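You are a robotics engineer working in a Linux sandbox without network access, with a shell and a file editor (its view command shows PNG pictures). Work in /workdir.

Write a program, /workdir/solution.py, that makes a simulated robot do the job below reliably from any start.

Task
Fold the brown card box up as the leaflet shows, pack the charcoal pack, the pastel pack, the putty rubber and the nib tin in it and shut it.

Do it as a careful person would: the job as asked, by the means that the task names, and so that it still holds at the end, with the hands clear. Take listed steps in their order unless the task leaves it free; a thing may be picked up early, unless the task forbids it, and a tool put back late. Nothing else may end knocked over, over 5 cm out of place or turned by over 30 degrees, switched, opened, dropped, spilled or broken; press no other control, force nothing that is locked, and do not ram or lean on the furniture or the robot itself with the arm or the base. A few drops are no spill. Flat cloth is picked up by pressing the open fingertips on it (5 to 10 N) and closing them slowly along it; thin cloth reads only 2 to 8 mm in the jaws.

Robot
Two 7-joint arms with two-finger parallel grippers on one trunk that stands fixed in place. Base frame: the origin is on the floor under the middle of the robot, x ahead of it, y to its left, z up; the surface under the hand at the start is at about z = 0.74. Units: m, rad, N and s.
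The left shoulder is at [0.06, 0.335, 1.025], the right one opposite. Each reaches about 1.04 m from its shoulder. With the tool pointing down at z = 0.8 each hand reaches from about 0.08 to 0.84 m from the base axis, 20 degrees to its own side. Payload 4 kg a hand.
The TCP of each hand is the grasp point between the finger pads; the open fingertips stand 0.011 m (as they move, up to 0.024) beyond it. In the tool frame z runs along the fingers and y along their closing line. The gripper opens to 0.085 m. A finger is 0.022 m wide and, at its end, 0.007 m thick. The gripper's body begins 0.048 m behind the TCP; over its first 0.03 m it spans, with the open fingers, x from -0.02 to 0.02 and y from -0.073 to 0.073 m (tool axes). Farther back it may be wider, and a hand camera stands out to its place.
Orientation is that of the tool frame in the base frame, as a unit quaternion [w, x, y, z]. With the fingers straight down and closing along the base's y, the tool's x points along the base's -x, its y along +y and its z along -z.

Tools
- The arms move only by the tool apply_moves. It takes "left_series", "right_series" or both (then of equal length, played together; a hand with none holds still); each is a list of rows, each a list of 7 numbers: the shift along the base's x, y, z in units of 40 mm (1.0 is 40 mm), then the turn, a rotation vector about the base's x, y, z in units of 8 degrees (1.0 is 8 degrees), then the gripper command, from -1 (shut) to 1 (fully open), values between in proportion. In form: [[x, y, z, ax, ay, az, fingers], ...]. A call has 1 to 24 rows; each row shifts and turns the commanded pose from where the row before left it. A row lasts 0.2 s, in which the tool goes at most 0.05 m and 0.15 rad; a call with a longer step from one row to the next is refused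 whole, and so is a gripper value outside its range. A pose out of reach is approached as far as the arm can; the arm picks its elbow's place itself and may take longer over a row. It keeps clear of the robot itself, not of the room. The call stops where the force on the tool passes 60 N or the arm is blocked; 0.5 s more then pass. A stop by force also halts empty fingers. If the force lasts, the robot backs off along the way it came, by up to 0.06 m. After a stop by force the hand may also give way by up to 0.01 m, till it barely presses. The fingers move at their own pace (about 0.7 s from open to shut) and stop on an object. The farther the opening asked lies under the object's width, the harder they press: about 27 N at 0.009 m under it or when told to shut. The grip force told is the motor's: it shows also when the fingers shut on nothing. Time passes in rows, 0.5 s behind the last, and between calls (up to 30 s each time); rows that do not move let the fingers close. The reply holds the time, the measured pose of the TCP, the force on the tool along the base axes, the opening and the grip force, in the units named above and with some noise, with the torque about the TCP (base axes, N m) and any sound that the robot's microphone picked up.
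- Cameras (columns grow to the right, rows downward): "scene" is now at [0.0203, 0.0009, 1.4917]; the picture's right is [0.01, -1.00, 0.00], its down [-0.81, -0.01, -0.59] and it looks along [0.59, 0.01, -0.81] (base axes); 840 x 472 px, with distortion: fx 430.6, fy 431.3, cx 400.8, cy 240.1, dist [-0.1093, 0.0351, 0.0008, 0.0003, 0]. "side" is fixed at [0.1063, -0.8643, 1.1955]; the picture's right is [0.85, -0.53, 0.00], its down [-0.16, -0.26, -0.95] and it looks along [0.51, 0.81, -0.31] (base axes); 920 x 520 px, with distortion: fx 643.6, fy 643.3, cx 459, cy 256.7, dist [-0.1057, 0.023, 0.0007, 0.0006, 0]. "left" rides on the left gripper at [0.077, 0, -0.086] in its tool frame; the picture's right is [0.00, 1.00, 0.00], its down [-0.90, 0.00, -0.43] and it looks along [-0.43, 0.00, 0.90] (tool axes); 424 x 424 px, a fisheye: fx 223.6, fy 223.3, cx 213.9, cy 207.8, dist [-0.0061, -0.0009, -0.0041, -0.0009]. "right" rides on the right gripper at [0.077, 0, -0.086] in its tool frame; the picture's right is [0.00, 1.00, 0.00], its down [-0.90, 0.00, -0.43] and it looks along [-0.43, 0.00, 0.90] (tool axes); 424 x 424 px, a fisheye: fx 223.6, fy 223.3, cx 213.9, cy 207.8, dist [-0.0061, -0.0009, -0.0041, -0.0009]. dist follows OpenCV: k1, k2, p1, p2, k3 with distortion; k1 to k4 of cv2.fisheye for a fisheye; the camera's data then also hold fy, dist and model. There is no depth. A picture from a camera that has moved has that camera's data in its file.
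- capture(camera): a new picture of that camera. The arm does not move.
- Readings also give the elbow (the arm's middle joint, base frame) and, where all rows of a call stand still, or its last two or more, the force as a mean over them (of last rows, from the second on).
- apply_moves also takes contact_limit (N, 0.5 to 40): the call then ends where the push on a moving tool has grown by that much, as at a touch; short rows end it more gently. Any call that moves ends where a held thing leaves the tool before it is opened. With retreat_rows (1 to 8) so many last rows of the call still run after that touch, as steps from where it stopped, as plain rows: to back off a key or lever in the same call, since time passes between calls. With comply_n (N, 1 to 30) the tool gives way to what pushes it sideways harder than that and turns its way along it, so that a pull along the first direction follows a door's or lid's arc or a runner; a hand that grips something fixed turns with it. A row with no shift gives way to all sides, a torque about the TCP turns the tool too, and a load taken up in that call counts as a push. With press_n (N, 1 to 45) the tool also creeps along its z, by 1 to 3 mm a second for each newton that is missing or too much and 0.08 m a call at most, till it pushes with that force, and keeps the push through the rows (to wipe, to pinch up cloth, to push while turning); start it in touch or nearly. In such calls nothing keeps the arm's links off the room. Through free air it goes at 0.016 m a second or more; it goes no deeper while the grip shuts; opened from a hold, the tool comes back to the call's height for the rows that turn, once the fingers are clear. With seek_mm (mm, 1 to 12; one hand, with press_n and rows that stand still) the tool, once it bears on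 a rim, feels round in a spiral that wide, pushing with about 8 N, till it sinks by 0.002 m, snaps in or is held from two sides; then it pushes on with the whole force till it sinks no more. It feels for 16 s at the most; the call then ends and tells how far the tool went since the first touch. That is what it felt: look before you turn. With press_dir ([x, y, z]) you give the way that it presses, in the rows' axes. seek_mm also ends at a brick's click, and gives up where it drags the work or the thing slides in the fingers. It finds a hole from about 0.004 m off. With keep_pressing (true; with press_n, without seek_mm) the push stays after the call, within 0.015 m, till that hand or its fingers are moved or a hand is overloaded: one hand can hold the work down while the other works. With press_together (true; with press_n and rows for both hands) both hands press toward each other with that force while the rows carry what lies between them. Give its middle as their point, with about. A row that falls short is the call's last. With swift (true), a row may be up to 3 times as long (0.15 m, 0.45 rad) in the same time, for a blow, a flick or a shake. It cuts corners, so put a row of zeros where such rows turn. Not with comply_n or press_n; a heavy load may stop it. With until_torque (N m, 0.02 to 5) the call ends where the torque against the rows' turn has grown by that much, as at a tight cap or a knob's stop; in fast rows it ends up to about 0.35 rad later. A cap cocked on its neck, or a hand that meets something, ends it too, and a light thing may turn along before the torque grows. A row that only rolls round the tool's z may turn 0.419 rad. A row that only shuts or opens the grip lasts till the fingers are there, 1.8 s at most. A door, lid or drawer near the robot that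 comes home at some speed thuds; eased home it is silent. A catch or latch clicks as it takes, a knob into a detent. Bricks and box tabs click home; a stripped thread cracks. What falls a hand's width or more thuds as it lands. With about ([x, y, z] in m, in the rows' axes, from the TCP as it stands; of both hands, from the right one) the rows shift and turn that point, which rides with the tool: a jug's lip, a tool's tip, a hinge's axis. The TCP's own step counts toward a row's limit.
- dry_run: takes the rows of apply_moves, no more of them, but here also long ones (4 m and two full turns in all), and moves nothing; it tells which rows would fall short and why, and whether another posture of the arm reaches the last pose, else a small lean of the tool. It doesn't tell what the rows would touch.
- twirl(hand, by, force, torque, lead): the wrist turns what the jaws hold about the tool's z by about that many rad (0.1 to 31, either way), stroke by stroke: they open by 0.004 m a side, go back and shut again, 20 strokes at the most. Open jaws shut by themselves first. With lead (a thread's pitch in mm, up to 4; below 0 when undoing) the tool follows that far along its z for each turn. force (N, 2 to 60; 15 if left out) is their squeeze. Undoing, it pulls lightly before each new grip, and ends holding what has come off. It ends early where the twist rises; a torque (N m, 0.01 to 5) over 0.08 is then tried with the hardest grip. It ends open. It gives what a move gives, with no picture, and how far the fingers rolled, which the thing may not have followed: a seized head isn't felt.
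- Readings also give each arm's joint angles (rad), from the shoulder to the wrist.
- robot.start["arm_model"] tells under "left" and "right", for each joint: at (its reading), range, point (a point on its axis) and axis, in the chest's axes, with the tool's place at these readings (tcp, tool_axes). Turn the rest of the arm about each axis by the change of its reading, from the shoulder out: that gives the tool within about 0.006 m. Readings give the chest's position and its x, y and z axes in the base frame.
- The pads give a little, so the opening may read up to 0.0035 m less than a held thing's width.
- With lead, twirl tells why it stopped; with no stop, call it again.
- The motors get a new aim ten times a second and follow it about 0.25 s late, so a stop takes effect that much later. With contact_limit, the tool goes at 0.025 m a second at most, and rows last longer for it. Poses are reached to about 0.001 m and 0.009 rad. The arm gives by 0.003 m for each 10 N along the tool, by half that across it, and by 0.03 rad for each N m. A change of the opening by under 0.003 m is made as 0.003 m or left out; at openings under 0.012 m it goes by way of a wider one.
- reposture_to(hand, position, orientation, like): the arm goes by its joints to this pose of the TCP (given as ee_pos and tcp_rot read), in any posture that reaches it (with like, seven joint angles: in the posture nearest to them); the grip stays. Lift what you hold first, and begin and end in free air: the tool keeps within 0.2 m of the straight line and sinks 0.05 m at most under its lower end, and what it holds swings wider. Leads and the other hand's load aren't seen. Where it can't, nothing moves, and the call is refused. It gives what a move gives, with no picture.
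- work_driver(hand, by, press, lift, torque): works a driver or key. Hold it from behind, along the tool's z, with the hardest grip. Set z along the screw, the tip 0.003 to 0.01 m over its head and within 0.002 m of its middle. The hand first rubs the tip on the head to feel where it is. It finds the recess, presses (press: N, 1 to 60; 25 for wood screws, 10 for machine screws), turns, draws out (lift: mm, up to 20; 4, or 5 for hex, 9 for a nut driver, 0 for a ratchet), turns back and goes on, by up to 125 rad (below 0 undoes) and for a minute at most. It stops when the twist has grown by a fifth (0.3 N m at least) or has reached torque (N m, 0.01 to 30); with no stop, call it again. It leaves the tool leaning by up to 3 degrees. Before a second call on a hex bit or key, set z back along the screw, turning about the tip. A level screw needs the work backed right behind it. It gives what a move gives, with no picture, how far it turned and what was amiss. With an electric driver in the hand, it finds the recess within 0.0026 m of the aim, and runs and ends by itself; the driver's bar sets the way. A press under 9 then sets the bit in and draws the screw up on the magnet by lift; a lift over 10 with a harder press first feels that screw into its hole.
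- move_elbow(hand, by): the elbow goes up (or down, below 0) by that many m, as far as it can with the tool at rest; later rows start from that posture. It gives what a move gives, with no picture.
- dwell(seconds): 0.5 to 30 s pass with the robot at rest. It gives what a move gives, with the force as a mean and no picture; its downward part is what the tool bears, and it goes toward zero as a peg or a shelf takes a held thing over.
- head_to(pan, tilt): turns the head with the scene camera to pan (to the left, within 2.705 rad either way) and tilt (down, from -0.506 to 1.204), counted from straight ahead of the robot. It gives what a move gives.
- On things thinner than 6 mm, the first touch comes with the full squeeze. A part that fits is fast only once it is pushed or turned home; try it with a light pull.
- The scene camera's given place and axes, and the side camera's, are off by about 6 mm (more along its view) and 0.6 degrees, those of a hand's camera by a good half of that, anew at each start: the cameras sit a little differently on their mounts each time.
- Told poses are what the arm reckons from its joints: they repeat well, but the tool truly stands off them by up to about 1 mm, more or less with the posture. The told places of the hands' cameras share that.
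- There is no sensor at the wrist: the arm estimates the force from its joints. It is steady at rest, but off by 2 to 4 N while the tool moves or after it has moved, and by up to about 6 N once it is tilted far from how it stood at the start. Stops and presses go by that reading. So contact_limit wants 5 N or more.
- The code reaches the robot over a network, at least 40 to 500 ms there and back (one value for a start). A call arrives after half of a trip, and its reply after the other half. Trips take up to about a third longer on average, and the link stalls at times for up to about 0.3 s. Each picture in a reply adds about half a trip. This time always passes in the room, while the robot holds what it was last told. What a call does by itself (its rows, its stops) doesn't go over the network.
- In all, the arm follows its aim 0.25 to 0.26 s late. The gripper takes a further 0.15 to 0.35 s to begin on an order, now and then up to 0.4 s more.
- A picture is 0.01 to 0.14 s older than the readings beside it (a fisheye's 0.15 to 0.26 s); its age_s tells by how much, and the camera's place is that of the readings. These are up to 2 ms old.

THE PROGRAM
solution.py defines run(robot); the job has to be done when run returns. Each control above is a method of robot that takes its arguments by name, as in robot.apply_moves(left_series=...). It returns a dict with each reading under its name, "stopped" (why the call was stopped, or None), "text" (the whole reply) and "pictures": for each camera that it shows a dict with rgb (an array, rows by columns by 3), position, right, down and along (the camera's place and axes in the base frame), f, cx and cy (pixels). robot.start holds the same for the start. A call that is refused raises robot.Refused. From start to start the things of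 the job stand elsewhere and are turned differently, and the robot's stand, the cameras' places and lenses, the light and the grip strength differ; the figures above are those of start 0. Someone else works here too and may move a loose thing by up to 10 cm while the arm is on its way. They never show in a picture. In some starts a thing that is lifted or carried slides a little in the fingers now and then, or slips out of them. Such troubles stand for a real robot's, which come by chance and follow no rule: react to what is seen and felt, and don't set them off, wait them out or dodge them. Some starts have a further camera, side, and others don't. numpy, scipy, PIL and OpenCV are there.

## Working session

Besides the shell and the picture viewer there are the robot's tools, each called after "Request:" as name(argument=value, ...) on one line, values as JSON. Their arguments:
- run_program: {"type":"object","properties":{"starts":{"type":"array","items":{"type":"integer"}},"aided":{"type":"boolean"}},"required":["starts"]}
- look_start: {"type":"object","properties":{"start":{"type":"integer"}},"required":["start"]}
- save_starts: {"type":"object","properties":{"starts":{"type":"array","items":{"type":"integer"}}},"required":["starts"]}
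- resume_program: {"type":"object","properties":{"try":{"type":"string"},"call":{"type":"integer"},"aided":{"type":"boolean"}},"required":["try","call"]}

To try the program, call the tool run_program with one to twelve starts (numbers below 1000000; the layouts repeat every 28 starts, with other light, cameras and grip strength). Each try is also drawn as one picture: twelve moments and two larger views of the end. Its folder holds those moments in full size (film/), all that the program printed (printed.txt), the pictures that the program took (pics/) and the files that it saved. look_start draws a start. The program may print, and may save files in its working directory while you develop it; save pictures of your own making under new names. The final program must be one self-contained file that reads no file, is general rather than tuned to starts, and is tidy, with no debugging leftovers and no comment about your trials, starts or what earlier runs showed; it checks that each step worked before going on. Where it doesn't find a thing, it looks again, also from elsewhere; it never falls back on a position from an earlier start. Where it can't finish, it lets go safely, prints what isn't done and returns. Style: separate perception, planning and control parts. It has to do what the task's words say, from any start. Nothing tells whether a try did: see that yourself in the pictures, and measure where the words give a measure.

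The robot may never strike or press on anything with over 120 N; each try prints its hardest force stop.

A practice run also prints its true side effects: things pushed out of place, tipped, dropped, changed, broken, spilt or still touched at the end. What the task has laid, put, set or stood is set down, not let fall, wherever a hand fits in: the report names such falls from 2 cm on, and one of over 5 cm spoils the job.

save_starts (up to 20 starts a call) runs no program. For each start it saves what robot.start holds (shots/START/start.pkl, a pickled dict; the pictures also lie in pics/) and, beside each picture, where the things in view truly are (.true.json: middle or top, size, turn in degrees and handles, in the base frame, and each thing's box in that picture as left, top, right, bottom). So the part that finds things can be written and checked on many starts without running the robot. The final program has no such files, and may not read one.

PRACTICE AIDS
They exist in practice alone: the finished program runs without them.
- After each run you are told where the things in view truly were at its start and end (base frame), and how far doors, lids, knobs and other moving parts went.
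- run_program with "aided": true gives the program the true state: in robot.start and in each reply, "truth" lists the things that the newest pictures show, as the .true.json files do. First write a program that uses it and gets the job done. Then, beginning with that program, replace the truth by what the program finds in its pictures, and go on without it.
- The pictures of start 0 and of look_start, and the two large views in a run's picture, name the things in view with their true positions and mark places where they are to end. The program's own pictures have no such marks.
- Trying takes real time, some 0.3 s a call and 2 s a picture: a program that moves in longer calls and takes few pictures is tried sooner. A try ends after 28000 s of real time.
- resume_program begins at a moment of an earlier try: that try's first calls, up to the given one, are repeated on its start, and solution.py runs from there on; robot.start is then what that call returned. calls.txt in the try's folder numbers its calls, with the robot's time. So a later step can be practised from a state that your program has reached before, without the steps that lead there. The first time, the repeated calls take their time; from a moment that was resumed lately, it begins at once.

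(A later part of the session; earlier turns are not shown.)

```bash
cd /workdir && ls -la . src runs | head -120
```

```text
.:
total 216
drwxr-xr-x  8 agent agent  4096 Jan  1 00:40 .
drwxr-xr-x 22 root  root   4096 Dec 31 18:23 ..
-rw-r--r--  1 agent agent   903 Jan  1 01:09 build.py
-rw-r--r--  1 agent agent  1056 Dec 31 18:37 cam.py
-rw-r--r--  1 agent agent  5321 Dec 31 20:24 dev.py
-rw-r--r--  1 agent agent   536 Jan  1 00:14 exp.py
-rw-r--r--  1 agent agent  3417 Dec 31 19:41 kin.py
-rw-r--r--  1 agent agent 51216 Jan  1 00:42 lib.py
-rw-r--r--  1 agent agent  1054 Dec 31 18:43 mont.py
drwxr-xr-x  2 agent agent  4096 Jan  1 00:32 old
drwxr-xr-x  2 agent agent  4096 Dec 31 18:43 pics
drwxr-xr-x 36 agent agent  4096 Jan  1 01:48 runs
drwxr-xr-x 30 agent agent  4096 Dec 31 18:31 shots
-rw-r--r--  1 agent agent   566 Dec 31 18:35 show_truth.py
-rw-r--r--  1 agent agent 72412 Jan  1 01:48 solution.py
drwxr-xr-x  2 agent agent  4096 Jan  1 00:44 src
drwxr-xr-x  3 agent agent  4096 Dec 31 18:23 start0
-rw-r--r--  1 agent agent 14714 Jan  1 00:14 steps.py
-rw-r--r--  1 agent agent   539 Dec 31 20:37 topall.py

runs:
total 144
drwxr-xr-x 36 agent agent 4096 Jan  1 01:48 .
drwxr-xr-x  8 agent agent 4096 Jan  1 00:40 ..
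drwxr-xr-x  4 agent agent 4096 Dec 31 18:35 003_start0
drwxr-xr-x  4 agent agent 4096 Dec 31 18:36 004_start0
drwxr-xr-x  4 agent agent 4096 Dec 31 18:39 005_start15
drwxr-xr-x  4 agent agent 4096 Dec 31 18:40 006_start15
drwxr-xr-x  4 agent agent 4096 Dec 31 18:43 007_start15
drwxr-xr-x  4 agent agent 4096 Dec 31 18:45 008_start15
drwxr-xr-x  4 agent agent 4096 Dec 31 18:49 009_start15
drwxr-xr-x  4 agent agent 4096 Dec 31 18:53 010_start15
drwxr-xr-x  4 agent agent 4096 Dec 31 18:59 011_start15
drwxr-xr-x  3 agent agent 4096 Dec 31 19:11 012_start15
drwxr-xr-x  4 agent agent 4096 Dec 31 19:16 013_start15
drwxr-xr-x  4 agent agent 4096 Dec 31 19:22 014_start15
drwxr-xr-x  4 agent agent 4096 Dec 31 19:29 015_start15
drwxr-xr-x  4 agent agent 4096 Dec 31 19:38 016_start15
drwxr-xr-x  4 agent agent 4096 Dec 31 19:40 017_start15
drwxr-xr-x  4 agent agent 4096 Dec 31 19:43 018_start15
drwxr-xr-x  4 agent agent 4096 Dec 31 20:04 019_start15
drwxr-xr-x  4 agent agent 4096 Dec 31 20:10 020_start15
drwxr-xr-x  4 agent agent 4096 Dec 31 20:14 021_start15
drwxr-xr-x  4 agent agent 4096 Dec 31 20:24 022_start15
drwxr-xr-x  4 agent agent 4096 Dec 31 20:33 023_start15
drwxr-xr-x  4 agent agent 4096 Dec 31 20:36 024_start15
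drwxr-xr-x  4 agent agent 4096 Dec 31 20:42 025_start15
drwxr-xr-x  4 agent agent 4096 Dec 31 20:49 026_start15
drwxr-xr-x  4 agent agent 4096 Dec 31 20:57 027_start15
drwxr-xr-x  4 agent agent 4096 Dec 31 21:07 028_start15
drwxr-xr-x  4 agent agent 4096 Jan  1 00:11 029_start15
drwxr-xr-x  4 agent agent 4096 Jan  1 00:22 030_start15
drwxr-xr-x  4 agent agent 4096 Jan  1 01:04 031_start15
drwxr-xr-x  4 agent agent 4096 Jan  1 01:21 032_start0
drwxr-xr-x  4 agent agent 4096 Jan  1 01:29 032_start9
drwxr-xr-x  4 agent agent 4096 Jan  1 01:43 033_start9
drwxr-xr-x  4 agent agent 4096 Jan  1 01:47 034_start9
drwxr-xr-x  4 agent agent 4096 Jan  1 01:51 035_start9

src:
total 84
drwxr-xr-x 2 agent agent  4096 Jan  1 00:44 .
drwxr-xr-x 8 agent agent  4096 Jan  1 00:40 ..
-rw-r--r-- 1 agent agent  6058 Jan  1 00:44 1_model.py
-rw-r--r-- 1 agent agent 15212 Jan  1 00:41 2_perception.py
-rw-r--r-- 1 agent agent 24081 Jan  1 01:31 3_planning.py
-rw-r--r-- 1 agent agent 10272 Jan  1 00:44 4_control.py
-rw-r--r-- 1 agent agent  7119 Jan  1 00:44 5_job.py
-rw-r--r-- 1 agent agent  6722 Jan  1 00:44 dev.py
```

```bash
cd /workdir && cat runs/035_start9/log.txt; cat /tmp/x1.py
```

```text
look 6 [370.5 251.2  -0.1]  err [ 85.9  25.  -90.6] {} LS=86 LBE=94 LFE=94 RS=86 RBE=94 RFE=95
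# lock_front 6
   9 fly l [ -0.2  35.  110.1] w50 F[-1.4  1.1  0.4]  [-1.   0.7 -1.2  2.2  0.4  0.7 -2. ]
glance 11 [370.4 251.2  -0.2]  err [ 0.4 -1.8 -0.4] {} 
   12  l [-0.2 34.5 12. ] w50 F[-1.3  0.4  1.9]  
   13 press l [-0.  35.4  6.5] w53 F[-2.7  3.2 36. ]  
   15 fly r [  -0.6 -156.   114. ] w61 F[-0.6  0.7  0.2]  [ 0.3  0.9 -1.2  1.6  0.9  1.1  1.5]
glance 17 [370.4 251.2  -0.2]  err [ 0.8  2.3 -0.4] {} 
   18  r [  -0.8 -156.    14. ] w61 F[-1.1  0.3  0.4]  
   19  r [   0.2 -143.     4.9] w64 F[ -2.  -13.7   8.9]  
   20  r [   0.1 -108.6   49.7] w62 F[-1.4 -4.9  4.8] WT=15 IW=63 
   21  r [  -0.2 -173.2   48. ] w61 F[-0.6  0.1 -0.7] WT=3 IW=29 
   22  r [  -0.2 -201.3   40.7] w0 F[ 0.1  1.3 -0.6]  
   23  r [   0.4 -197.4    5.8] w0 F[-0.2  1.8 -0.3]  
   24  r [  0.2 -88.9  60.3] w0 F[-0.8 -3.7  7. ] FW=63 WT=16 IW=67 
   25  r [  0.2 -81.9  61. ] w0 F[-0.9 -3.3  6.9] FW=70 
   26  r [ -0.1 -75.8  60.2] w0 F[ 0.  -2.   7.3] FW=75 IW=70 
   27  r [ -0.  -70.   59.6] w0 F[-0.7 -1.1  8.4] FW=81 
   28  r [  0.2 -64.   58.5] w0 F[ 0.2 -0.7  9.6] FW=87 
   29  r [  0.2 -59.9  56.6] w0 F[-1.2 -2.3 11.5] FW=91 WT=18 IW=75 
   30  r [  0.2 -55.   52.3] w0 F[ 0.7 -2.   9.6] WT=32 IW=78 LFE=96 RFE=97 
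   31  r [ -0.4 -49.   50.6] w0 F[ 0.7 -1.5  6.3]  
   32  r [ -0.7 -64.9  53.3] w40 F[-0.5  0.1  3.7] FW=45 WT=26 IW=88 LFE=94 RFE=94 
   33  r [ -0.4 -65.   47.5] w38 F[-3.8 -9.6 23.2] IW=98 LS=89 LFE=98 RS=89 RFE=98 
   ! 37 stopped in row 3 (left hand): the held thing left the tool; the commanded pose is now the measured one 
def lock_front(self):
    ramp = [at_front(-HALF_DEPTH - out, z, 0, lean) for out, z, lean in ((85, 8, 40), (76, 17, 38), (62, 33, 32), (44, 47, 22), (26, 54, 14), (12, 55, 10))]
    routine = front_hold() + front_curling() + front_folding()[:2] + [Stroke({"right": ramp}, step=10)]
    routine += [Stroke({"right": [at_front(y, z, 0, l)]}, step=6, limit=40) for y, z, l in ((-82,55,10),(-76,54,10),(-71,52,10),(-66,49,10),(-61,46,10),(-56,44,10),(-50,44,10))]
    routine += [Stroke({"right": [at_front(-45, 49, 0, 10, 1), at_front(-45, 49, 40, 0, 1)]}, step=3, still=1),
       Stroke({"right": [at_front(-45, 42, 40, 0, 1), at_front(-45, 31, 35, 0, 1)]}, step=6)]
    routine += front_folding()[6:]+tab_pressing()
    self.work(routine)
    print("\n".join(LOG[-23:]))
    self.arms.parked=set(HANDS)
lock_front.__name__="lock_front"; Job.lock_front=lock_front
```

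```bash
cd /workdir && cat src/1_model.py src/3_planning.py
```

```text
"""Fold the card box as its leaflet shows, pack the four goods and shut the lid.

Lengths are in mm and angles in degrees. The table frame is the robot's base frame
lowered onto the table top. The box frame has its origin under the middle of the
box's floor, x to the box's right and y toward its lid.
"""
from typing import NamedTuple

import cv2
import numpy as np
from scipy import ndimage
from scipy.optimize import least_squares
from scipy.spatial.transform import Rotation

HANDS = ("left", "right")
OTHER = {"left": "right", "right": "left"}
SIGN = {"left": -1, "right": 1}
TABLE = np.array([0.0, 0.0, 740.0])
UP = np.array([0.0, 0.0, 1.0])


class Trouble(Exception):
    """A step did not go as planned."""


# ---------------------------------------------------------------------------
# Geometry and the model of the box
# ---------------------------------------------------------------------------

def sin(degrees):
    return np.sin(np.radians(degrees))


def cos(degrees):
    return np.cos(np.radians(degrees))


def heading(degrees):
    return np.array([cos(degrees), sin(degrees)])


def wrap(degrees, period=360):
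    return (degrees + period / 2) % period - period / 2


def unit(vector):
    vector = np.asarray(vector, float)
    return vector / np.maximum(np.linalg.norm(vector, axis=-1, keepdims=True), 1e-9)


def turning(vector):
    """The matrix of a rotation vector given in degrees."""
    return Rotation.from_rotvec(np.radians(vector)).as_matrix()


class Place(NamedTuple):
    """Where a thing lies on the table."""
    x: float
    y: float
    yaw: float

    def rotation(self):
        return turning(UP * self.yaw)

    def to_table(self, points):
        return np.asarray(points) @ self.rotation().T + (self.x, self.y, 0)

    def to_own(self, points):
        return (np.asarray(points) - (self.x, self.y, 0)) @ self.rotation()


def apart(first, second):
    """How far two places of the box differ, at its rim."""
    return np.hypot(first.x - second.x, first.y - second.y) + 2 * abs(wrap(first.yaw - second.yaw))


CARD = 3.0
HALF_WIDTH = 91.5
HALF_DEPTH = 76.6
WALL = 47.0
LID = 142.9


class Panel(NamedTuple):
    """A panel of the flat blank; it folds up about a line through `hinge`."""
    parent: str
    hinge: tuple
    outward: tuple
    outline: list


def blank_panels():
    def band(half, y, far_half, far_y):
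        return [(-half, y), (half, y), (far_half, far_y), (-far_half, far_y)]

    panels = {
        "floor": Panel("", (0, 0), (0, 1), band(91.5, -76.6, 91.5, 76.6)),
        "front wall": Panel("floor", (0, -76.6), (0, -1), band(91.5, -76.6, 91.5, -123.5)),
        "wall top": Panel("front wall", (0, -123.5), (0, -1), band(88, -123.5, 88, -130.4)),
        "inner wall": Panel("wall top", (0, -130.4), (0, -1), band(88, -130.4, 87, -177.5)),
        "back wall": Panel("floor", (0, 76.6), (0, 1), band(91.5, 76.6, 91.5, 123.6)),
        "lid": Panel("back wall", (0, 123.6), (0, 1), band(87, 123.6, 87, 266.5)),
        "lid flap": Panel("lid", (0, 266.5), (0, 1), band(81, 266.5, 72, 304)),
    }
    pairs = {
        "side": Panel("floor", (91.5, 0), (1, 0),
                      [(91.5, -73.2), (138.8, -73.2), (138.8, 73.2), (91.5, 73.2)]),
        "back ear": Panel("side", (116, 73.2), (0, 1),
                          [(94, 73.2), (138, 73.2), (138, 108), (128, 126.4), (94, 126.4)]),
        "front ear": Panel("side", (116, -73.2), (0, -1),
                           [(94, -73.2), (138, -73.2), (138, -114), (128, -131.6), (94, -131.6)]),
        "lid wing": Panel("lid", (87, 200), (1, 0),
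                          [(87, 128.5), (100, 135.5), (110, 145), (119, 157.5), (126, 172),
                           (126, 246), (87, 259)]),
    }
    for side, sign in SIGN.items():
        for name, panel in pairs.items():
            mirror = np.array([sign, 1])
            parent = f"{side} side" if panel.parent == "side" else panel.parent
            panels[f"{side} {name}"] = Panel(parent, *(mirror * part for part in panel[1:]))
    return {name: Panel(p.parent, *(np.array(part, float) for part in p[1:]))
            for name, p in panels.items()}


PANELS = blank_panels()
FLAT = {name: 0.0 for name in PANELS if name != "floor"}


class Box(NamedTuple):
    """The state of the box. Tipped, it lies on back wall and lid with its tray raised."""
    place: Place
    angles: dict
    tipped: bool = False

    def folded(self, angles):
        return self._replace(angles={**self.angles, **angles})

    def frames(self):
        """For each panel, the 4 x 4 map from the flat blank to the box frame."""
        frames = {"floor": np.eye(4)}
        for name, angle in self.angles.items():
            panel = PANELS[name]
            pivot = np.r_[panel.hinge, CARD / 2]
            fold = np.eye(4)
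            fold[:3, :3] = turning(np.array([panel.outward[1], -panel.outward[0], 0]) * angle)
            fold[:3, 3] = pivot - fold[:3, :3] @ pivot
            frames[name] = frames[panel.parent] @ fold
        if self.tipped:
            ground = np.linalg.inv(frames["back wall"])
            frames = {name: ground @ frame for name, frame in frames.items()}
        return frames

    def faces(self, height=CARD / 2):
        """For each panel, its corners in the box frame."""
        return {name: PANELS[name].outline @ frame[:3, :2].T + frame[:3, 2] * height + frame[:3, 3]
                for name, frame in self.frames().items()}

    def rim_points(self):
        """Points along all panel edges, in the box frame."""
        return np.vstack([np.linspace(face, np.roll(face, 1, 0), 4, endpoint=False).reshape(-1, 3)
                          for face in self.faces().values()])


class Good(NamedTuple):
    """A thing to pack: its size and its seat in the box frame."""
    length: float
    width: float
    height: float
    seat: tuple


GOODS = {
    "charcoal pack": Good(100, 30, 18, (-26, -25)),
    "pastel pack": Good(78, 42, 18, (-37, 25)),
    "putty rubber": Good(42, 32, 17, (53, -25)),
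    "nib tin": Good(43, 43, 18, (33, 29)),
}


# ---------------------------------------------------------------------------
# Planning: tool poses and the routines made of them
# ---------------------------------------------------------------------------

class Aim(NamedTuple):
    """A pose of the TCP with an opening of the jaws."""
    pos: np.ndarray
    rot: np.ndarray
    width: float

    def at(self, place):
        return Aim(place.to_table(self.pos), place.rotation() @ self.rot, self.width)

    def moved(self, shift):
        return self._replace(pos=self.pos + shift)


class Stroke(NamedTuple):
    """One move of a routine. With `fly`, the hand first comes over from its parking place."""
    ways: dict
    step: float = 12
    still: int = 0
    pause: float = 0
    press: float = 0
    limit: float = 15
    fly: bool = False


def finger_length(width):
    """How far the fingertips stand beyond the TCP; they swing on links as they open."""
    return 23.8 - 57.15 + np.sqrt(57.15 ** 2 - (width / 2 - 5) ** 2)


def aim(point, width, camera, lean=(0, 0), finger=(0, 0), corner=0):
    """The pose that puts the fingertips at a point.

    The camera stands out toward `camera` and the wrist leans by the vector `lean`.
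    With `finger`, the point is on the inner face of the finger on that side; with
    `corner`, it lies that far toward the camera.
    """
    along = turning((-lean[1], lean[0], 0)) @ -UP
    closing = unit(np.cross(along, np.r_[camera, 0]))
    rot = np.column_stack([np.cross(closing, along), closing, along])
    spot = (corner, np.sign(closing[:2] @ finger) * width / 2, finger_length(width))
    return Aim(np.asarray(point, float) - rot @ spot, rot, width)


def placed(routine, place):
    """A routine given in the box frame, brought into the table frame."""
    return [stroke._replace(ways={hand: [a.at(place) for a in aims]
                                  for hand, aims in stroke.ways.items()})
            for stroke in routine]


def aims_of(routine, hand):
    return [a for stroke in routine for a in stroke.ways.get(hand, [])]


def holding(hand, spot, toward, force, lean=30, width=60, camera_on_top=True):
    """Press the card onto the table and stay, leaning out of the other hand's way."""
    away = heading(toward)

    def at(z):
        return aim((*spot, z), width, -away if camera_on_top else away, away * lean)

    return [Stroke({hand: [at(110)]}, fly=True),
            Stroke({hand: [at(12)]}, step=30),
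            Stroke({hand: [at(12)]}, press=force)]


def creasing(hand, name, top, camera, along=0.0, tilt=25, start=0.0):
    """Bend a panel from `start` to `top` and wait there; it springs back about two fifths.

    A panel that lies flat is first lifted by the friction of a finger on its edge.
    """
    panel = PANELS[name]
    out = panel.outward
    across = np.array([-out[1], out[0]])
    length = ((panel.outline - panel.hinge) @ out).max()

    def at(reach, z, lean=7):
        spot = panel.hinge + across * along + out * reach
        return aim((*spot, z), 40, across * camera, out * lean, finger=out)

    def behind(angle):
        lean = np.interp(angle, (60, 120), (7, tilt))
        if angle < 85:
            return at(length * cos(angle) + 1.5 * sin(angle) - 5,
                      max(2, length * sin(angle) - 14), lean)
        return at(0.72 * length * cos(angle) - 1.5, 0.72 * length * sin(angle), lean)

    routine = [Stroke({hand: [at(length + 8, 110)]}, fly=True),
               Stroke({hand: [at(length + 8, 10)]}, step=30)]
    if start < 15:
        grip = length - 14
        arc = [at(grip * cos(a), (length - 3) * sin(a) - 2) for a in range(8, 49, 8)]
        routine += [Stroke({hand: [at(length + 8, -2), at(grip, -2)]}, step=8, still=1, limit=35),
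                    Stroke({hand: arc}, step=6, limit=30),
                    Stroke({hand: [at(length + 8, 25), at(length + 8, 2)]}, step=30)]
    clear = length * cos(0.55 * top) + 12
    back = [behind(a) for a in np.arange(top - 15, 0.55 * top, -15)]
    return routine + [
        Stroke({hand: [behind(a) for a in np.linspace(12, top, 16)]}, step=10, pause=8, limit=25),
        Stroke({hand: back + [at(clear, 28, 10), at(clear, 75, 10)]}, step=15)]


def ear_folding(side, ends):
    """Sweep the ears of a side inward, pinch each against its wall and set the wall upright."""
    sign = SIGN[side]

    def at(x, y, width, z=13, lean=(0, 0)):
        return aim((sign * x, y, z), width, (0, -1), lean, finger=(-sign, 0))

    routine = []
    for end in ends:
        def ear(x, beyond, width, z=13, outward=0):
            return at(x, end * (73.2 + beyond), width, z, (sign * outward, -8 * end))

        sweep = [ear(x, beyond, 0, 11, 18) for x, beyond in ((122, 35), (100, 35), (85, 33), (72, 25))]

        routine += [
            Stroke({side: [ear(122, 35, 0, 85, 18)]}, step=40, fly=not routine),
            Stroke({side: sweep}, step=15, limit=11),
            Stroke({side: [ear(66, 20, 50)]}, still=3, limit=8),
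            Stroke({side: [ear(62, 5, 50), ear(60, -15, 50), ear(62, -35, 50)]}, step=10),
            Stroke({side: [ear(71, -35, 22)]}, step=3, still=2, pause=8),
            Stroke({side: [ear(55, -35, 55)]}, step=6, still=1),
            Stroke({side: [ear(53, -18, 55), ear(53, 22, 55), ear(53, 22, 55, 85)]}, step=15)]
    return routine + [
        Stroke({side: [at(60, 0, 50, 70), at(60, 0, 50, 25), at(40, 0, 50, 25)]}, step=15, still=4),
        Stroke({side: [at(60, 0, 50, 25), at(60, 0, 50, 80)]}, step=15)]


def at_front(y, z, width, lean=0, finger=0):
    """A pose of the right hand for the front wall, leaning out from the box by `lean`."""
    return aim((0, y, z), width, (-1, 0), (0, -lean), finger=(0, finger))


def front_curling():
    """Lift the end of the inner wall by friction, so that a finger fits under it."""
    def edge(out, z, lean=7):
        return at_front(-HALF_DEPTH - out, z, 60, lean, -1)

    arc = [edge(47 + 40 * cos(a), 47 * sin(a) - 2) for a in range(8, 73, 8)]
    return [Stroke({"right": [edge(109, 110)]}, fly=True),
            Stroke({"right": [edge(109, 10)]}, step=30),
            Stroke({"right": [edge(109, -2), edge(87, -2)]}, step=8, still=1, limit=35),
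            Stroke({"right": arc}, step=8, limit=30),
            Stroke({"right": [edge(90, 45, 10), edge(125, 40, 15)]}, step=30)]


def front_folding():
    """Raise the front wall, roll the inner wall over the ears and pinch the two together."""
    ramp = [at_front(-HALF_DEPTH - out, z, 0, lean) for out, z, lean in (
        (85, 8, 40), (76, 18, 38), (66, 38, 30), (49, 58, 15), (26, 72, 0), (0, 76, 0), (-15, 72, 0))]
    over = [at_front(-49, 62, 0, -4), at_front(-44, 52, 0, -10)]
    down = [at_front(-45, 42, 40, -12, 1), at_front(-45, 31, 35, -4, 1)]
    pinch = [at_front(y, z, width, 0, 1) for y, z, width in (
        (-49, 23, 28), (-55, 17, 21), (-62, 12, 14), (-69, 8, 6))]
    return [Stroke({"right": [at_front(-201, 40, 0, 30)]}, step=30, still=2),
            Stroke({"right": [at_front(-197, 6, 0, 40)]}, step=30),
            Stroke({"right": ramp}, step=10),
            Stroke({"right": over}, step=10, limit=25),
            Stroke({"right": [at_front(-45, 51, 40, -12, 1)]}, step=3, still=1),
            Stroke({"right": down}, step=6, limit=20),
            Stroke({"right": pinch[:1]}, step=3, still=1, limit=30),
            Stroke({"right": pinch[1:2]}, step=3, still=1, limit=30),
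            Stroke({"right": pinch[2:3]}, step=3, still=1, limit=30),
            Stroke({"right": pinch[3:]}, step=3, still=1, limit=30),
            Stroke({"right": [at_front(-73, 8, 0)]}, still=2, pause=2),
            Stroke({"right": [at_front(-73, 8, 24)]}, still=2),
            Stroke({"right": [at_front(-73, 75, 24)]}, step=25)]


def tab_pressing(x=0):
    """Press on the wall's top until the tabs click into their slots."""
    def top(z):
        return at_front(-73, z, 0).moved((x, 0, 0))

    return [Stroke({"right": [top(75)]}, step=30, still=2),
            Stroke({"right": [top(55), top(41)]}, step=5, still=2, limit=35),
            Stroke({"right": [top(75)]}, step=20)]


def tray_tipping():
    """Fold the back wall by standing the tray up on it, then let the tray spring back."""
    def at(angle, out=149, height=40):
        spot = (0, HALF_DEPTH - out * cos(angle) + height * sin(angle) - 6,
                CARD / 2 + out * sin(angle) + height * cos(angle))
        return aim(spot, 0, (-1, 0), (np.interp(angle, (0, 60), (10, 28)),
                                      np.interp(angle, (0, 60, 90), (-15, -8, -8))))

    return [Stroke({"right": [at(0, 170, 110)]}, fly=True),
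            Stroke({"right": [at(0, 167, 38)]}, step=25),
            Stroke({"right": [at(0)]}, step=8),
            Stroke({"right": [at(a) for a in range(6, 91, 6)]}, step=20, pause=8),
            Stroke({"right": [at(a) for a in range(84, 35, -6)] + [at(36, 180)]}, step=20)]


def side_grip(side, camera):
    """The left hand's pose astride a side wall, as a function of height and opening."""
< truncated lines 381-385 >
...e front wall, with the tray tipped by `tilt`."""
    pivot = np.array([0, HALF_DEPTH, CARD / 2])
    tip = turning((-tilt, 0, 0))

    def grip(z, width):
        level = aim((0, -73.2, z), width, (1, 0), (-0.6 * tilt, 0))
        return Aim(pivot + tip @ (level.pos - pivot), tip @ level.rot, width)

    return grip


def pinching(grip):
    return [Stroke({"left": [grip(110, 50)]}, fly=True),
            Stroke({"left": [grip(22, 50)]}, step=20),
            Stroke({"left": [grip(22, 0)]}, still=3)]


def righting(tilt):
    """Take the tipped tray by its front wall and set it down; the lid rises."""
    arc = [front_grip(a)(22, 0) for a in np.linspace(tilt, 0, 12)]
    return pinching(front_grip(tilt)) + [Stroke({"left": arc}, step=15)]


def sliding(grip, path):
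    """Slide the pinched box along a path of places that begins where it is, and let go."""
    own = [Place(*path[0].to_own((x, y, 0))[:2], yaw - path[0].yaw) for x, y, yaw in path]
    return ([Stroke({"left": [grip(23, 0).at(place) for place in own]}, step=15)]
            + placed([Stroke({"left": [grip(22, 0)]}, still=1),
                      Stroke({"left": [grip(22, 32)]}, still=2),
                      Stroke({"left": [grip(90, 32)]}, step=25)], own[-1]))


def side_hold(side, force):
    """Hold the floor while the hand on that side works, with the lid pointing away from the robot."""
    return holding(OTHER[side], (-35 * SIGN[side], 0), 90 + 90 * SIGN[side], force)


def front_hold():
    return holding("left", (0, 35), 90, 36, lean=20, width=50, camera_on_top=False)


def back_hold():
    return holding("left", (0, 106), 90, 25, width=30, camera_on_top=False)


LID_CREASES = {"lid flap": 112, "left lid wing": 156, "right lid wing": 156}


def lid_creasing(name, top, start=0.0):
    """Crease the flap or a wing of the lid while that lies on the table."""
    if name == "lid flap":
        return holding("right", (10, 160), -45, 36, width=50) + creasing("left", name, top, 1, 10, 8, start)
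    if name == "left lid wing":
        return holding("right", (30, 195), 0, 36) + creasing("left", name, top, 1, start=start)
    return holding("left", (-10, 195), 180, 36, lean=25) + creasing("right", name, top, -1, start=start)


def picking(good, place, foot):
    """Close the fingers on a good that lies at this place with its foot at this height."""
    def at(z, width):
        return aim((0, 0, z), good.width, (-1, 0))._replace(width=width).at(place)

    return [Stroke({"right": [at(110, good.width + 20)]}, fly=True),
            Stroke({"right": [at(foot + 35, good.width + 20)]}, step=30),
            Stroke({"right": [at(foot + 7, good.width + 20)]}, step=10),
            Stroke({"right": [at(foot + 7, good.width - 6)]}, still=4),
            Stroke({"right": [at(75, good.width - 6)]}, step=25)]


def setting_down(good, grip):
    """Lower a good that is held with the opening `grip` onto its seat and let go."""
    def at(z, width):
        return aim((*good.seat, z), good.width, (-1, 0))._replace(width=width)

    return [Stroke({"right": [at(75, grip)]}, step=30),
            Stroke({"right": [at(25, grip)]}, step=20),
            Stroke({"right": [at(10, grip)]}, step=6, still=1),
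            Stroke({"right": [at(10, good.width + 8)]}, still=2),
            Stroke({"right": [at(90, good.width + 8)]}, step=25)]


def shutting(back_wall):
    """Shut the lid, starting with the back wall at this angle.

    The right hand keeps the box from sliding while the left swings the lid over.
    The left then spans the lid's hinge as a backstop and the right tucks the flap in.
    """
    def front(y, z, lean):
        return aim((0, y, z), 50, (0, 1), (0, -lean), corner=11)

    def rear(y, z, lean, width=0):
        return aim((0, y, z), width, (1, 0), (0, lean), finger=(0, -1))

    def raising(angle, out=9, lower=20):
        return rear(HALF_DEPTH + 190 * cos(angle) + out, 190 * sin(angle) - lower, 15)

    def lid_spot(angle, reach):
        return np.array([HALF_DEPTH - reach * sin(angle), WALL + CARD / 2 + reach * cos(angle)])

    def on_lid(angle, reach, lean, width=0, back=0):
        surface = lid_spot(angle, reach) + heading(angle) * CARD / 2
        return rear(*(surface + heading(-lean) * back), lean, width)

    def on_flap(angle, fold, off=0):
        outward = heading(angle + fold)
        spot = lid_spot(angle, LID) + heading(angle + fold + 90) * 21 + outward * (CARD / 2 + off)
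        return front(*spot, 20)

    swing = [raising(a) for a in np.linspace(back_wall, 90, 8)]
    swing += [on_lid(a, reach, lean, back=6) for a, reach, lean in (
        (10, 120, 25), (20, 120, 25), (30, 115, 28), (40, 110, 28), (50, 100, 28), (58, 85, 28))]
    return [
        Stroke({"right": [front(-105, 110, 38)]}, fly=True),
        Stroke({"right": [front(-92, 42, 38), front(-79, 42, 38)]}, step=20),
        Stroke({"left": [raising(back_wall, 45, -60)]}, fly=True),
        Stroke({"left": [raising(back_wall, 45)]}, step=25),
        Stroke({"left": swing[:11]}, step=20, limit=8),
        Stroke({"left": swing[11:12]}, limit=8),
        Stroke({"left": swing[12:]}, limit=8),
        Stroke({"left": [on_lid(58, 85, 20, back=3), on_lid(58, 85, 20, 68, back=3)]}, still=3),
        Stroke({"left": [on_lid(62, 68, 24, 68, back=2), on_lid(68, 52, 31, 68)]}, step=8, still=1),
        Stroke({"left": [on_lid(68, 52, 31, 57)]}, still=2),
        Stroke({"right": [front(-105, 50, 30), front(-105, 95, 20), on_flap(68, 55)]}, step=20),
        Stroke({"right": [on_flap(68, fold) for fold in (70, 85, 100, 112)] + [on_flap(68, 112, -5)]},
               step=8, still=1),
        Stroke({"right": [on_flap(73, 110, -5), on_flap(78, 108, -5)],
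                "left": [on_lid(73, 52, 26, 56), on_lid(78, 52, 21, 56)]}, step=5, still=1, limit=20),
        Stroke({"right": [on_flap(78, 100, 15), front(-110, 90, 20)]}, step=8),
        Stroke({"left": [on_lid(84, 52, 16, 56)]}, step=5, limit=20),
        Stroke({"left": [on_lid(84, 52, 16, 56).moved((0, 5, 30))]})]


def lid_pressing():
    """Press the lid down until it is level with the walls."""
    top = aim((0, -48, 110), 0, (-1, 0))
    return [Stroke({"right": [top]}, fly=True),
            Stroke({"right": [top.moved(UP * -40), top.moved(UP * -61)]}, step=6, still=2, limit=20),
            Stroke({"right": [top.moved(UP * -40)]}, step=8)]


# ---------------------------------------------------------------------------
# Planning: reach, clearance and where on the table to work
# ---------------------------------------------------------------------------

FULL_WIDTH = 85
SHOULDER = {"left": np.array([60.0, 335, 285]), "right": np.array([60.0, -335, 285])}
WRIST_BEHIND_TCP = 310
REACH = (270, 710)


class Kinematics:
    """One arm's joints, to choose postures that keep the elbow out and the joints free."""

    def __init__(self, start, hand):
        model = start["arm_model"][hand]
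        chest = np.array(start["chest axes"]).T
        origin = np.array(start["chest position"]) * 1000 - TABLE
        self.outward = -SIGN[hand]
        self.zero = np.array(model["at"])
        self.low, self.high = np.array(model["range"]).T
        self.points = np.array(model["point"]) @ chest.T * 1000 + origin
        self.axes = unit(np.array(model["axis"]) @ chest.T)
        self.tcp = chest @ model["tcp"] * 1000 + origin
        self.tool = Rotation.from_matrix(chest @ np.array(model["tool_axes"]).T).as_matrix()

    def forward(self, joints):
        """The TCP's position and rotation, and the elbow's position."""
        turns = Rotation.from_rotvec(self.axes * (joints - self.zero)[:, None]).as_matrix()
        rot, shift, links = np.eye(3), np.zeros(3), []
        for turn, point in zip(turns, self.points):
            links.append(rot @ point + shift)
            shift = shift + rot @ (point - turn @ point)
            rot = rot @ turn
        return rot @ self.tcp + shift, rot @ self.tool, links[3]

    def solve(self, target, seed):
        def misfit(joints):
            pos, rot, elbow = self.forward(joints)
            room = np.minimum(joints - self.low, self.high - joints)
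            return np.r_[(pos - target.pos) * 0.03, (rot - target.rot).ravel() * 6,
                         (elbow[1] * self.outward - 470) * 0.001, np.maximum(0.45 - room, 0)]

        result = least_squares(misfit, seed, bounds=(self.low + 0.02, self.high - 0.02),
                               max_nfev=25, ftol=1e-3)
        return result.x, result.cost

    def posture(self, aims):
        """The joints at the first aim from which all are best followed, and the worst misfit."""
        picks = np.unique(np.linspace(0, len(aims) - 1, 7).astype(int))
        options = []
        for roll in (2.1, 0.0, -2.1):
            first, worst = self.solve(aims[0], np.array([-0.4, 0.8, -1.1, 1.5, 0.7, 1.3, roll]))
            if any(abs(first[6] - other[6]) < 0.5 for other, _ in options):
                continue
            joints = first
            for index in picks[1:]:
                joints, cost = self.solve(aims[index], joints)
                worst = max(worst, cost)
            options.append((first, worst))
        return min(options, key=lambda option: option[1])


def hand_balls(aims):
    """Balls (x, y, z, radius) that cover the hand and wrist at each of the aims."""
    balls = []
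    for pos, rot, width in aims:
        tip = finger_length(width)
        local = [(0, sign * (width / 2 + out), tip - back, radius) for sign in (-1, 1)
                 for out, back, radius in ((0, 9, 10), (4, 28, 12), (14, 50, 19))]
        local += [(0, 42, -65, 27), (0, -42, -65, 27), (0, 0, -95, 42), (77, 0, -90, 28),
                  (42, 0, -160, 42), (0, 0, -150, 45), (0, 0, -230, 48), (0, 0, -WRIST_BEHIND_TCP, 60)]
        local = np.array(local, float)
        balls.append(np.column_stack([local[:, :3] @ rot.T + pos, local[:, 3]]))
    return np.array(balls)


def finger_balls(tool):
    return hand_balls([tool])[0, :6]


def arm_balls(hand, tool, elbow):
    """The same for a whole arm."""
    balls = hand_balls([tool])[0]
    joints = (balls[-1], np.r_[elbow, 70], np.r_[SHOULDER[hand], 75])
    return np.vstack([balls, np.linspace(*joints[:2], 7), np.linspace(*joints[1:], 7)])


def gap_between(first, second):
    first, second = first.reshape(-1, 1, 4), second.reshape(1, -1, 4)
    return (np.linalg.norm(first[..., :3] - second[..., :3], axis=2) - first[..., 3] - second[..., 3]).min()


class Work:
    """The room that a routine on the box takes, to be judged at any place on the table."""

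    def __init__(self, box, routine):
        self.rim = box.rim_points()
        self.floor = box.faces()["floor"]
        self.balls = {hand: hand_balls(aims_of(routine, hand)) for hand in HANDS
                      if aims_of(routine, hand)}

    def margin(self, site, place):
        """The least room to spare in reach, toward the robot and on the table."""
        margins = [site.clearance(place.to_table(self.rim)).min(),
                   place.to_table(self.floor)[:, 0].min() - site.front + 20]
        for hand, balls in self.balls.items():
            centres, radii = place.to_table(balls[..., :3]), balls[..., 3]
            wrists = centres[:, -1]
            reach = np.linalg.norm(wrists - SHOULDER[hand], axis=1)
            margins += [reach.min() - REACH[0], REACH[1] - reach.max(),
                        np.linalg.norm(wrists[:, :2], axis=1).min() - 150,
                        np.linalg.norm(wrists[:, :2] - SHOULDER[OTHER[hand]][:2], axis=1).min() - 170,
                        (site.clearance(centres - UP * radii[..., None]) - radii).min() + 10]
        return min(margins)


def viewing(hand, spot, camera):
    """The pose that brings the hand's camera over a spot, as far as reach and the leaflet allow."""
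    tip = np.minimum(spot[:2] - 77 * heading(camera), (520, 400)) - SHOULDER[hand][:2]
    tip *= min(1, 620 / np.linalg.norm(tip))
    return aim((*(SHOULDER[hand][:2] + tip), 200), FULL_WIDTH, heading(camera))


def best_place(site, box, routine, usual, turns=(0,)):
    """The place near the usual one that leaves the routine the most room."""
    work = Work(box, routine)
    places = [Place(usual.x + dx, usual.y + dy, usual.yaw + turn) for turn in turns
              for dx in range(-60, 91, 10) for dy in range(-90, 71, 10)]

    def merit(place):
        detour = np.hypot(place.x - usual.x, place.y - usual.y) + 2 * abs(place.yaw - usual.yaw)
        return min(work.margin(site, place), 25) - 0.06 * detour

    return max(places, key=merit)


def slide_path(site, box, goal):
    """Places from where the box is to the goal, on a way that keeps clear of other things."""
    start = np.array(box.place)
    goal = np.r_[goal[:2], start[2] + wrap(goal.yaw - start[2])]
    rim = box.rim_points()

    def path(shift, share):
        via = np.r_[(start[:2] + goal[:2]) / 2 + shift, start[2] + share * (goal[2] - start[2])]
        return [Place(*row) for row in np.vstack([np.linspace(start, via, 7), np.linspace(via, goal, 7)[1:]])]

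    def cost(places):
        crowding = sum(max(0, 25 - site.clearance(place.to_table(rim)).min()) ** 2 for place in places)
        overhang = sum(max(0, site.front + 80 - place.x) ** 2 for place in places)
        return crowding + overhang + np.linalg.norm(np.diff(places, axis=0), axis=1).sum()

    return min((path((dx, dy), share) for dx in (0, -40, 40) for dy in (0, 40, 80, 120, -40)
                for share in (0.5, 0.1, 0.9)), key=cost)


def side_stances(site, box, sides):
    """Ways to crease one of these sides where the box lies, roomiest first.

    Each is (side, working hand, holding routine, options for `creasing`).
    """
    stances = []
    for side in sides:
        sign = SIGN[side]
        for hand in HANDS:
            for camera in (-1, 1):
                for along in (0, -35, 35):
                    work = creasing(hand, f"{side} side", 150, camera, along)
                    worker = hand_balls(aims_of(work, hand)[::3])
                    for swing in (0, -35, 35, -70, 70):
                        hold = holding(OTHER[hand], (-sign * (35 + abs(swing) / 4), sign * along),
                                       90 + 90 * sign + swing, 32)
                        holder = hand_balls(aims_of(hold, OTHER[hand])[-1:])
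                        apart = box.place.to_table(worker[:, -1, :3])[:, 1] \
                            - box.place.to_table(holder[0, -1, :3])[1]
                        margin = min(Work(box, hold + work).margin(site, box.place) + 10, 40,
                                     gap_between(worker, holder) + 25, (-SIGN[hand] * apart).min() - 60)
                        merit = margin - 0.1 * abs(swing) - 0.1 * abs(along)
                        stances.append((merit, (side, hand, hold, dict(camera=camera, along=along))))
    return [stance for _, stance in sorted(stances, key=lambda entry: -entry[0])]
```

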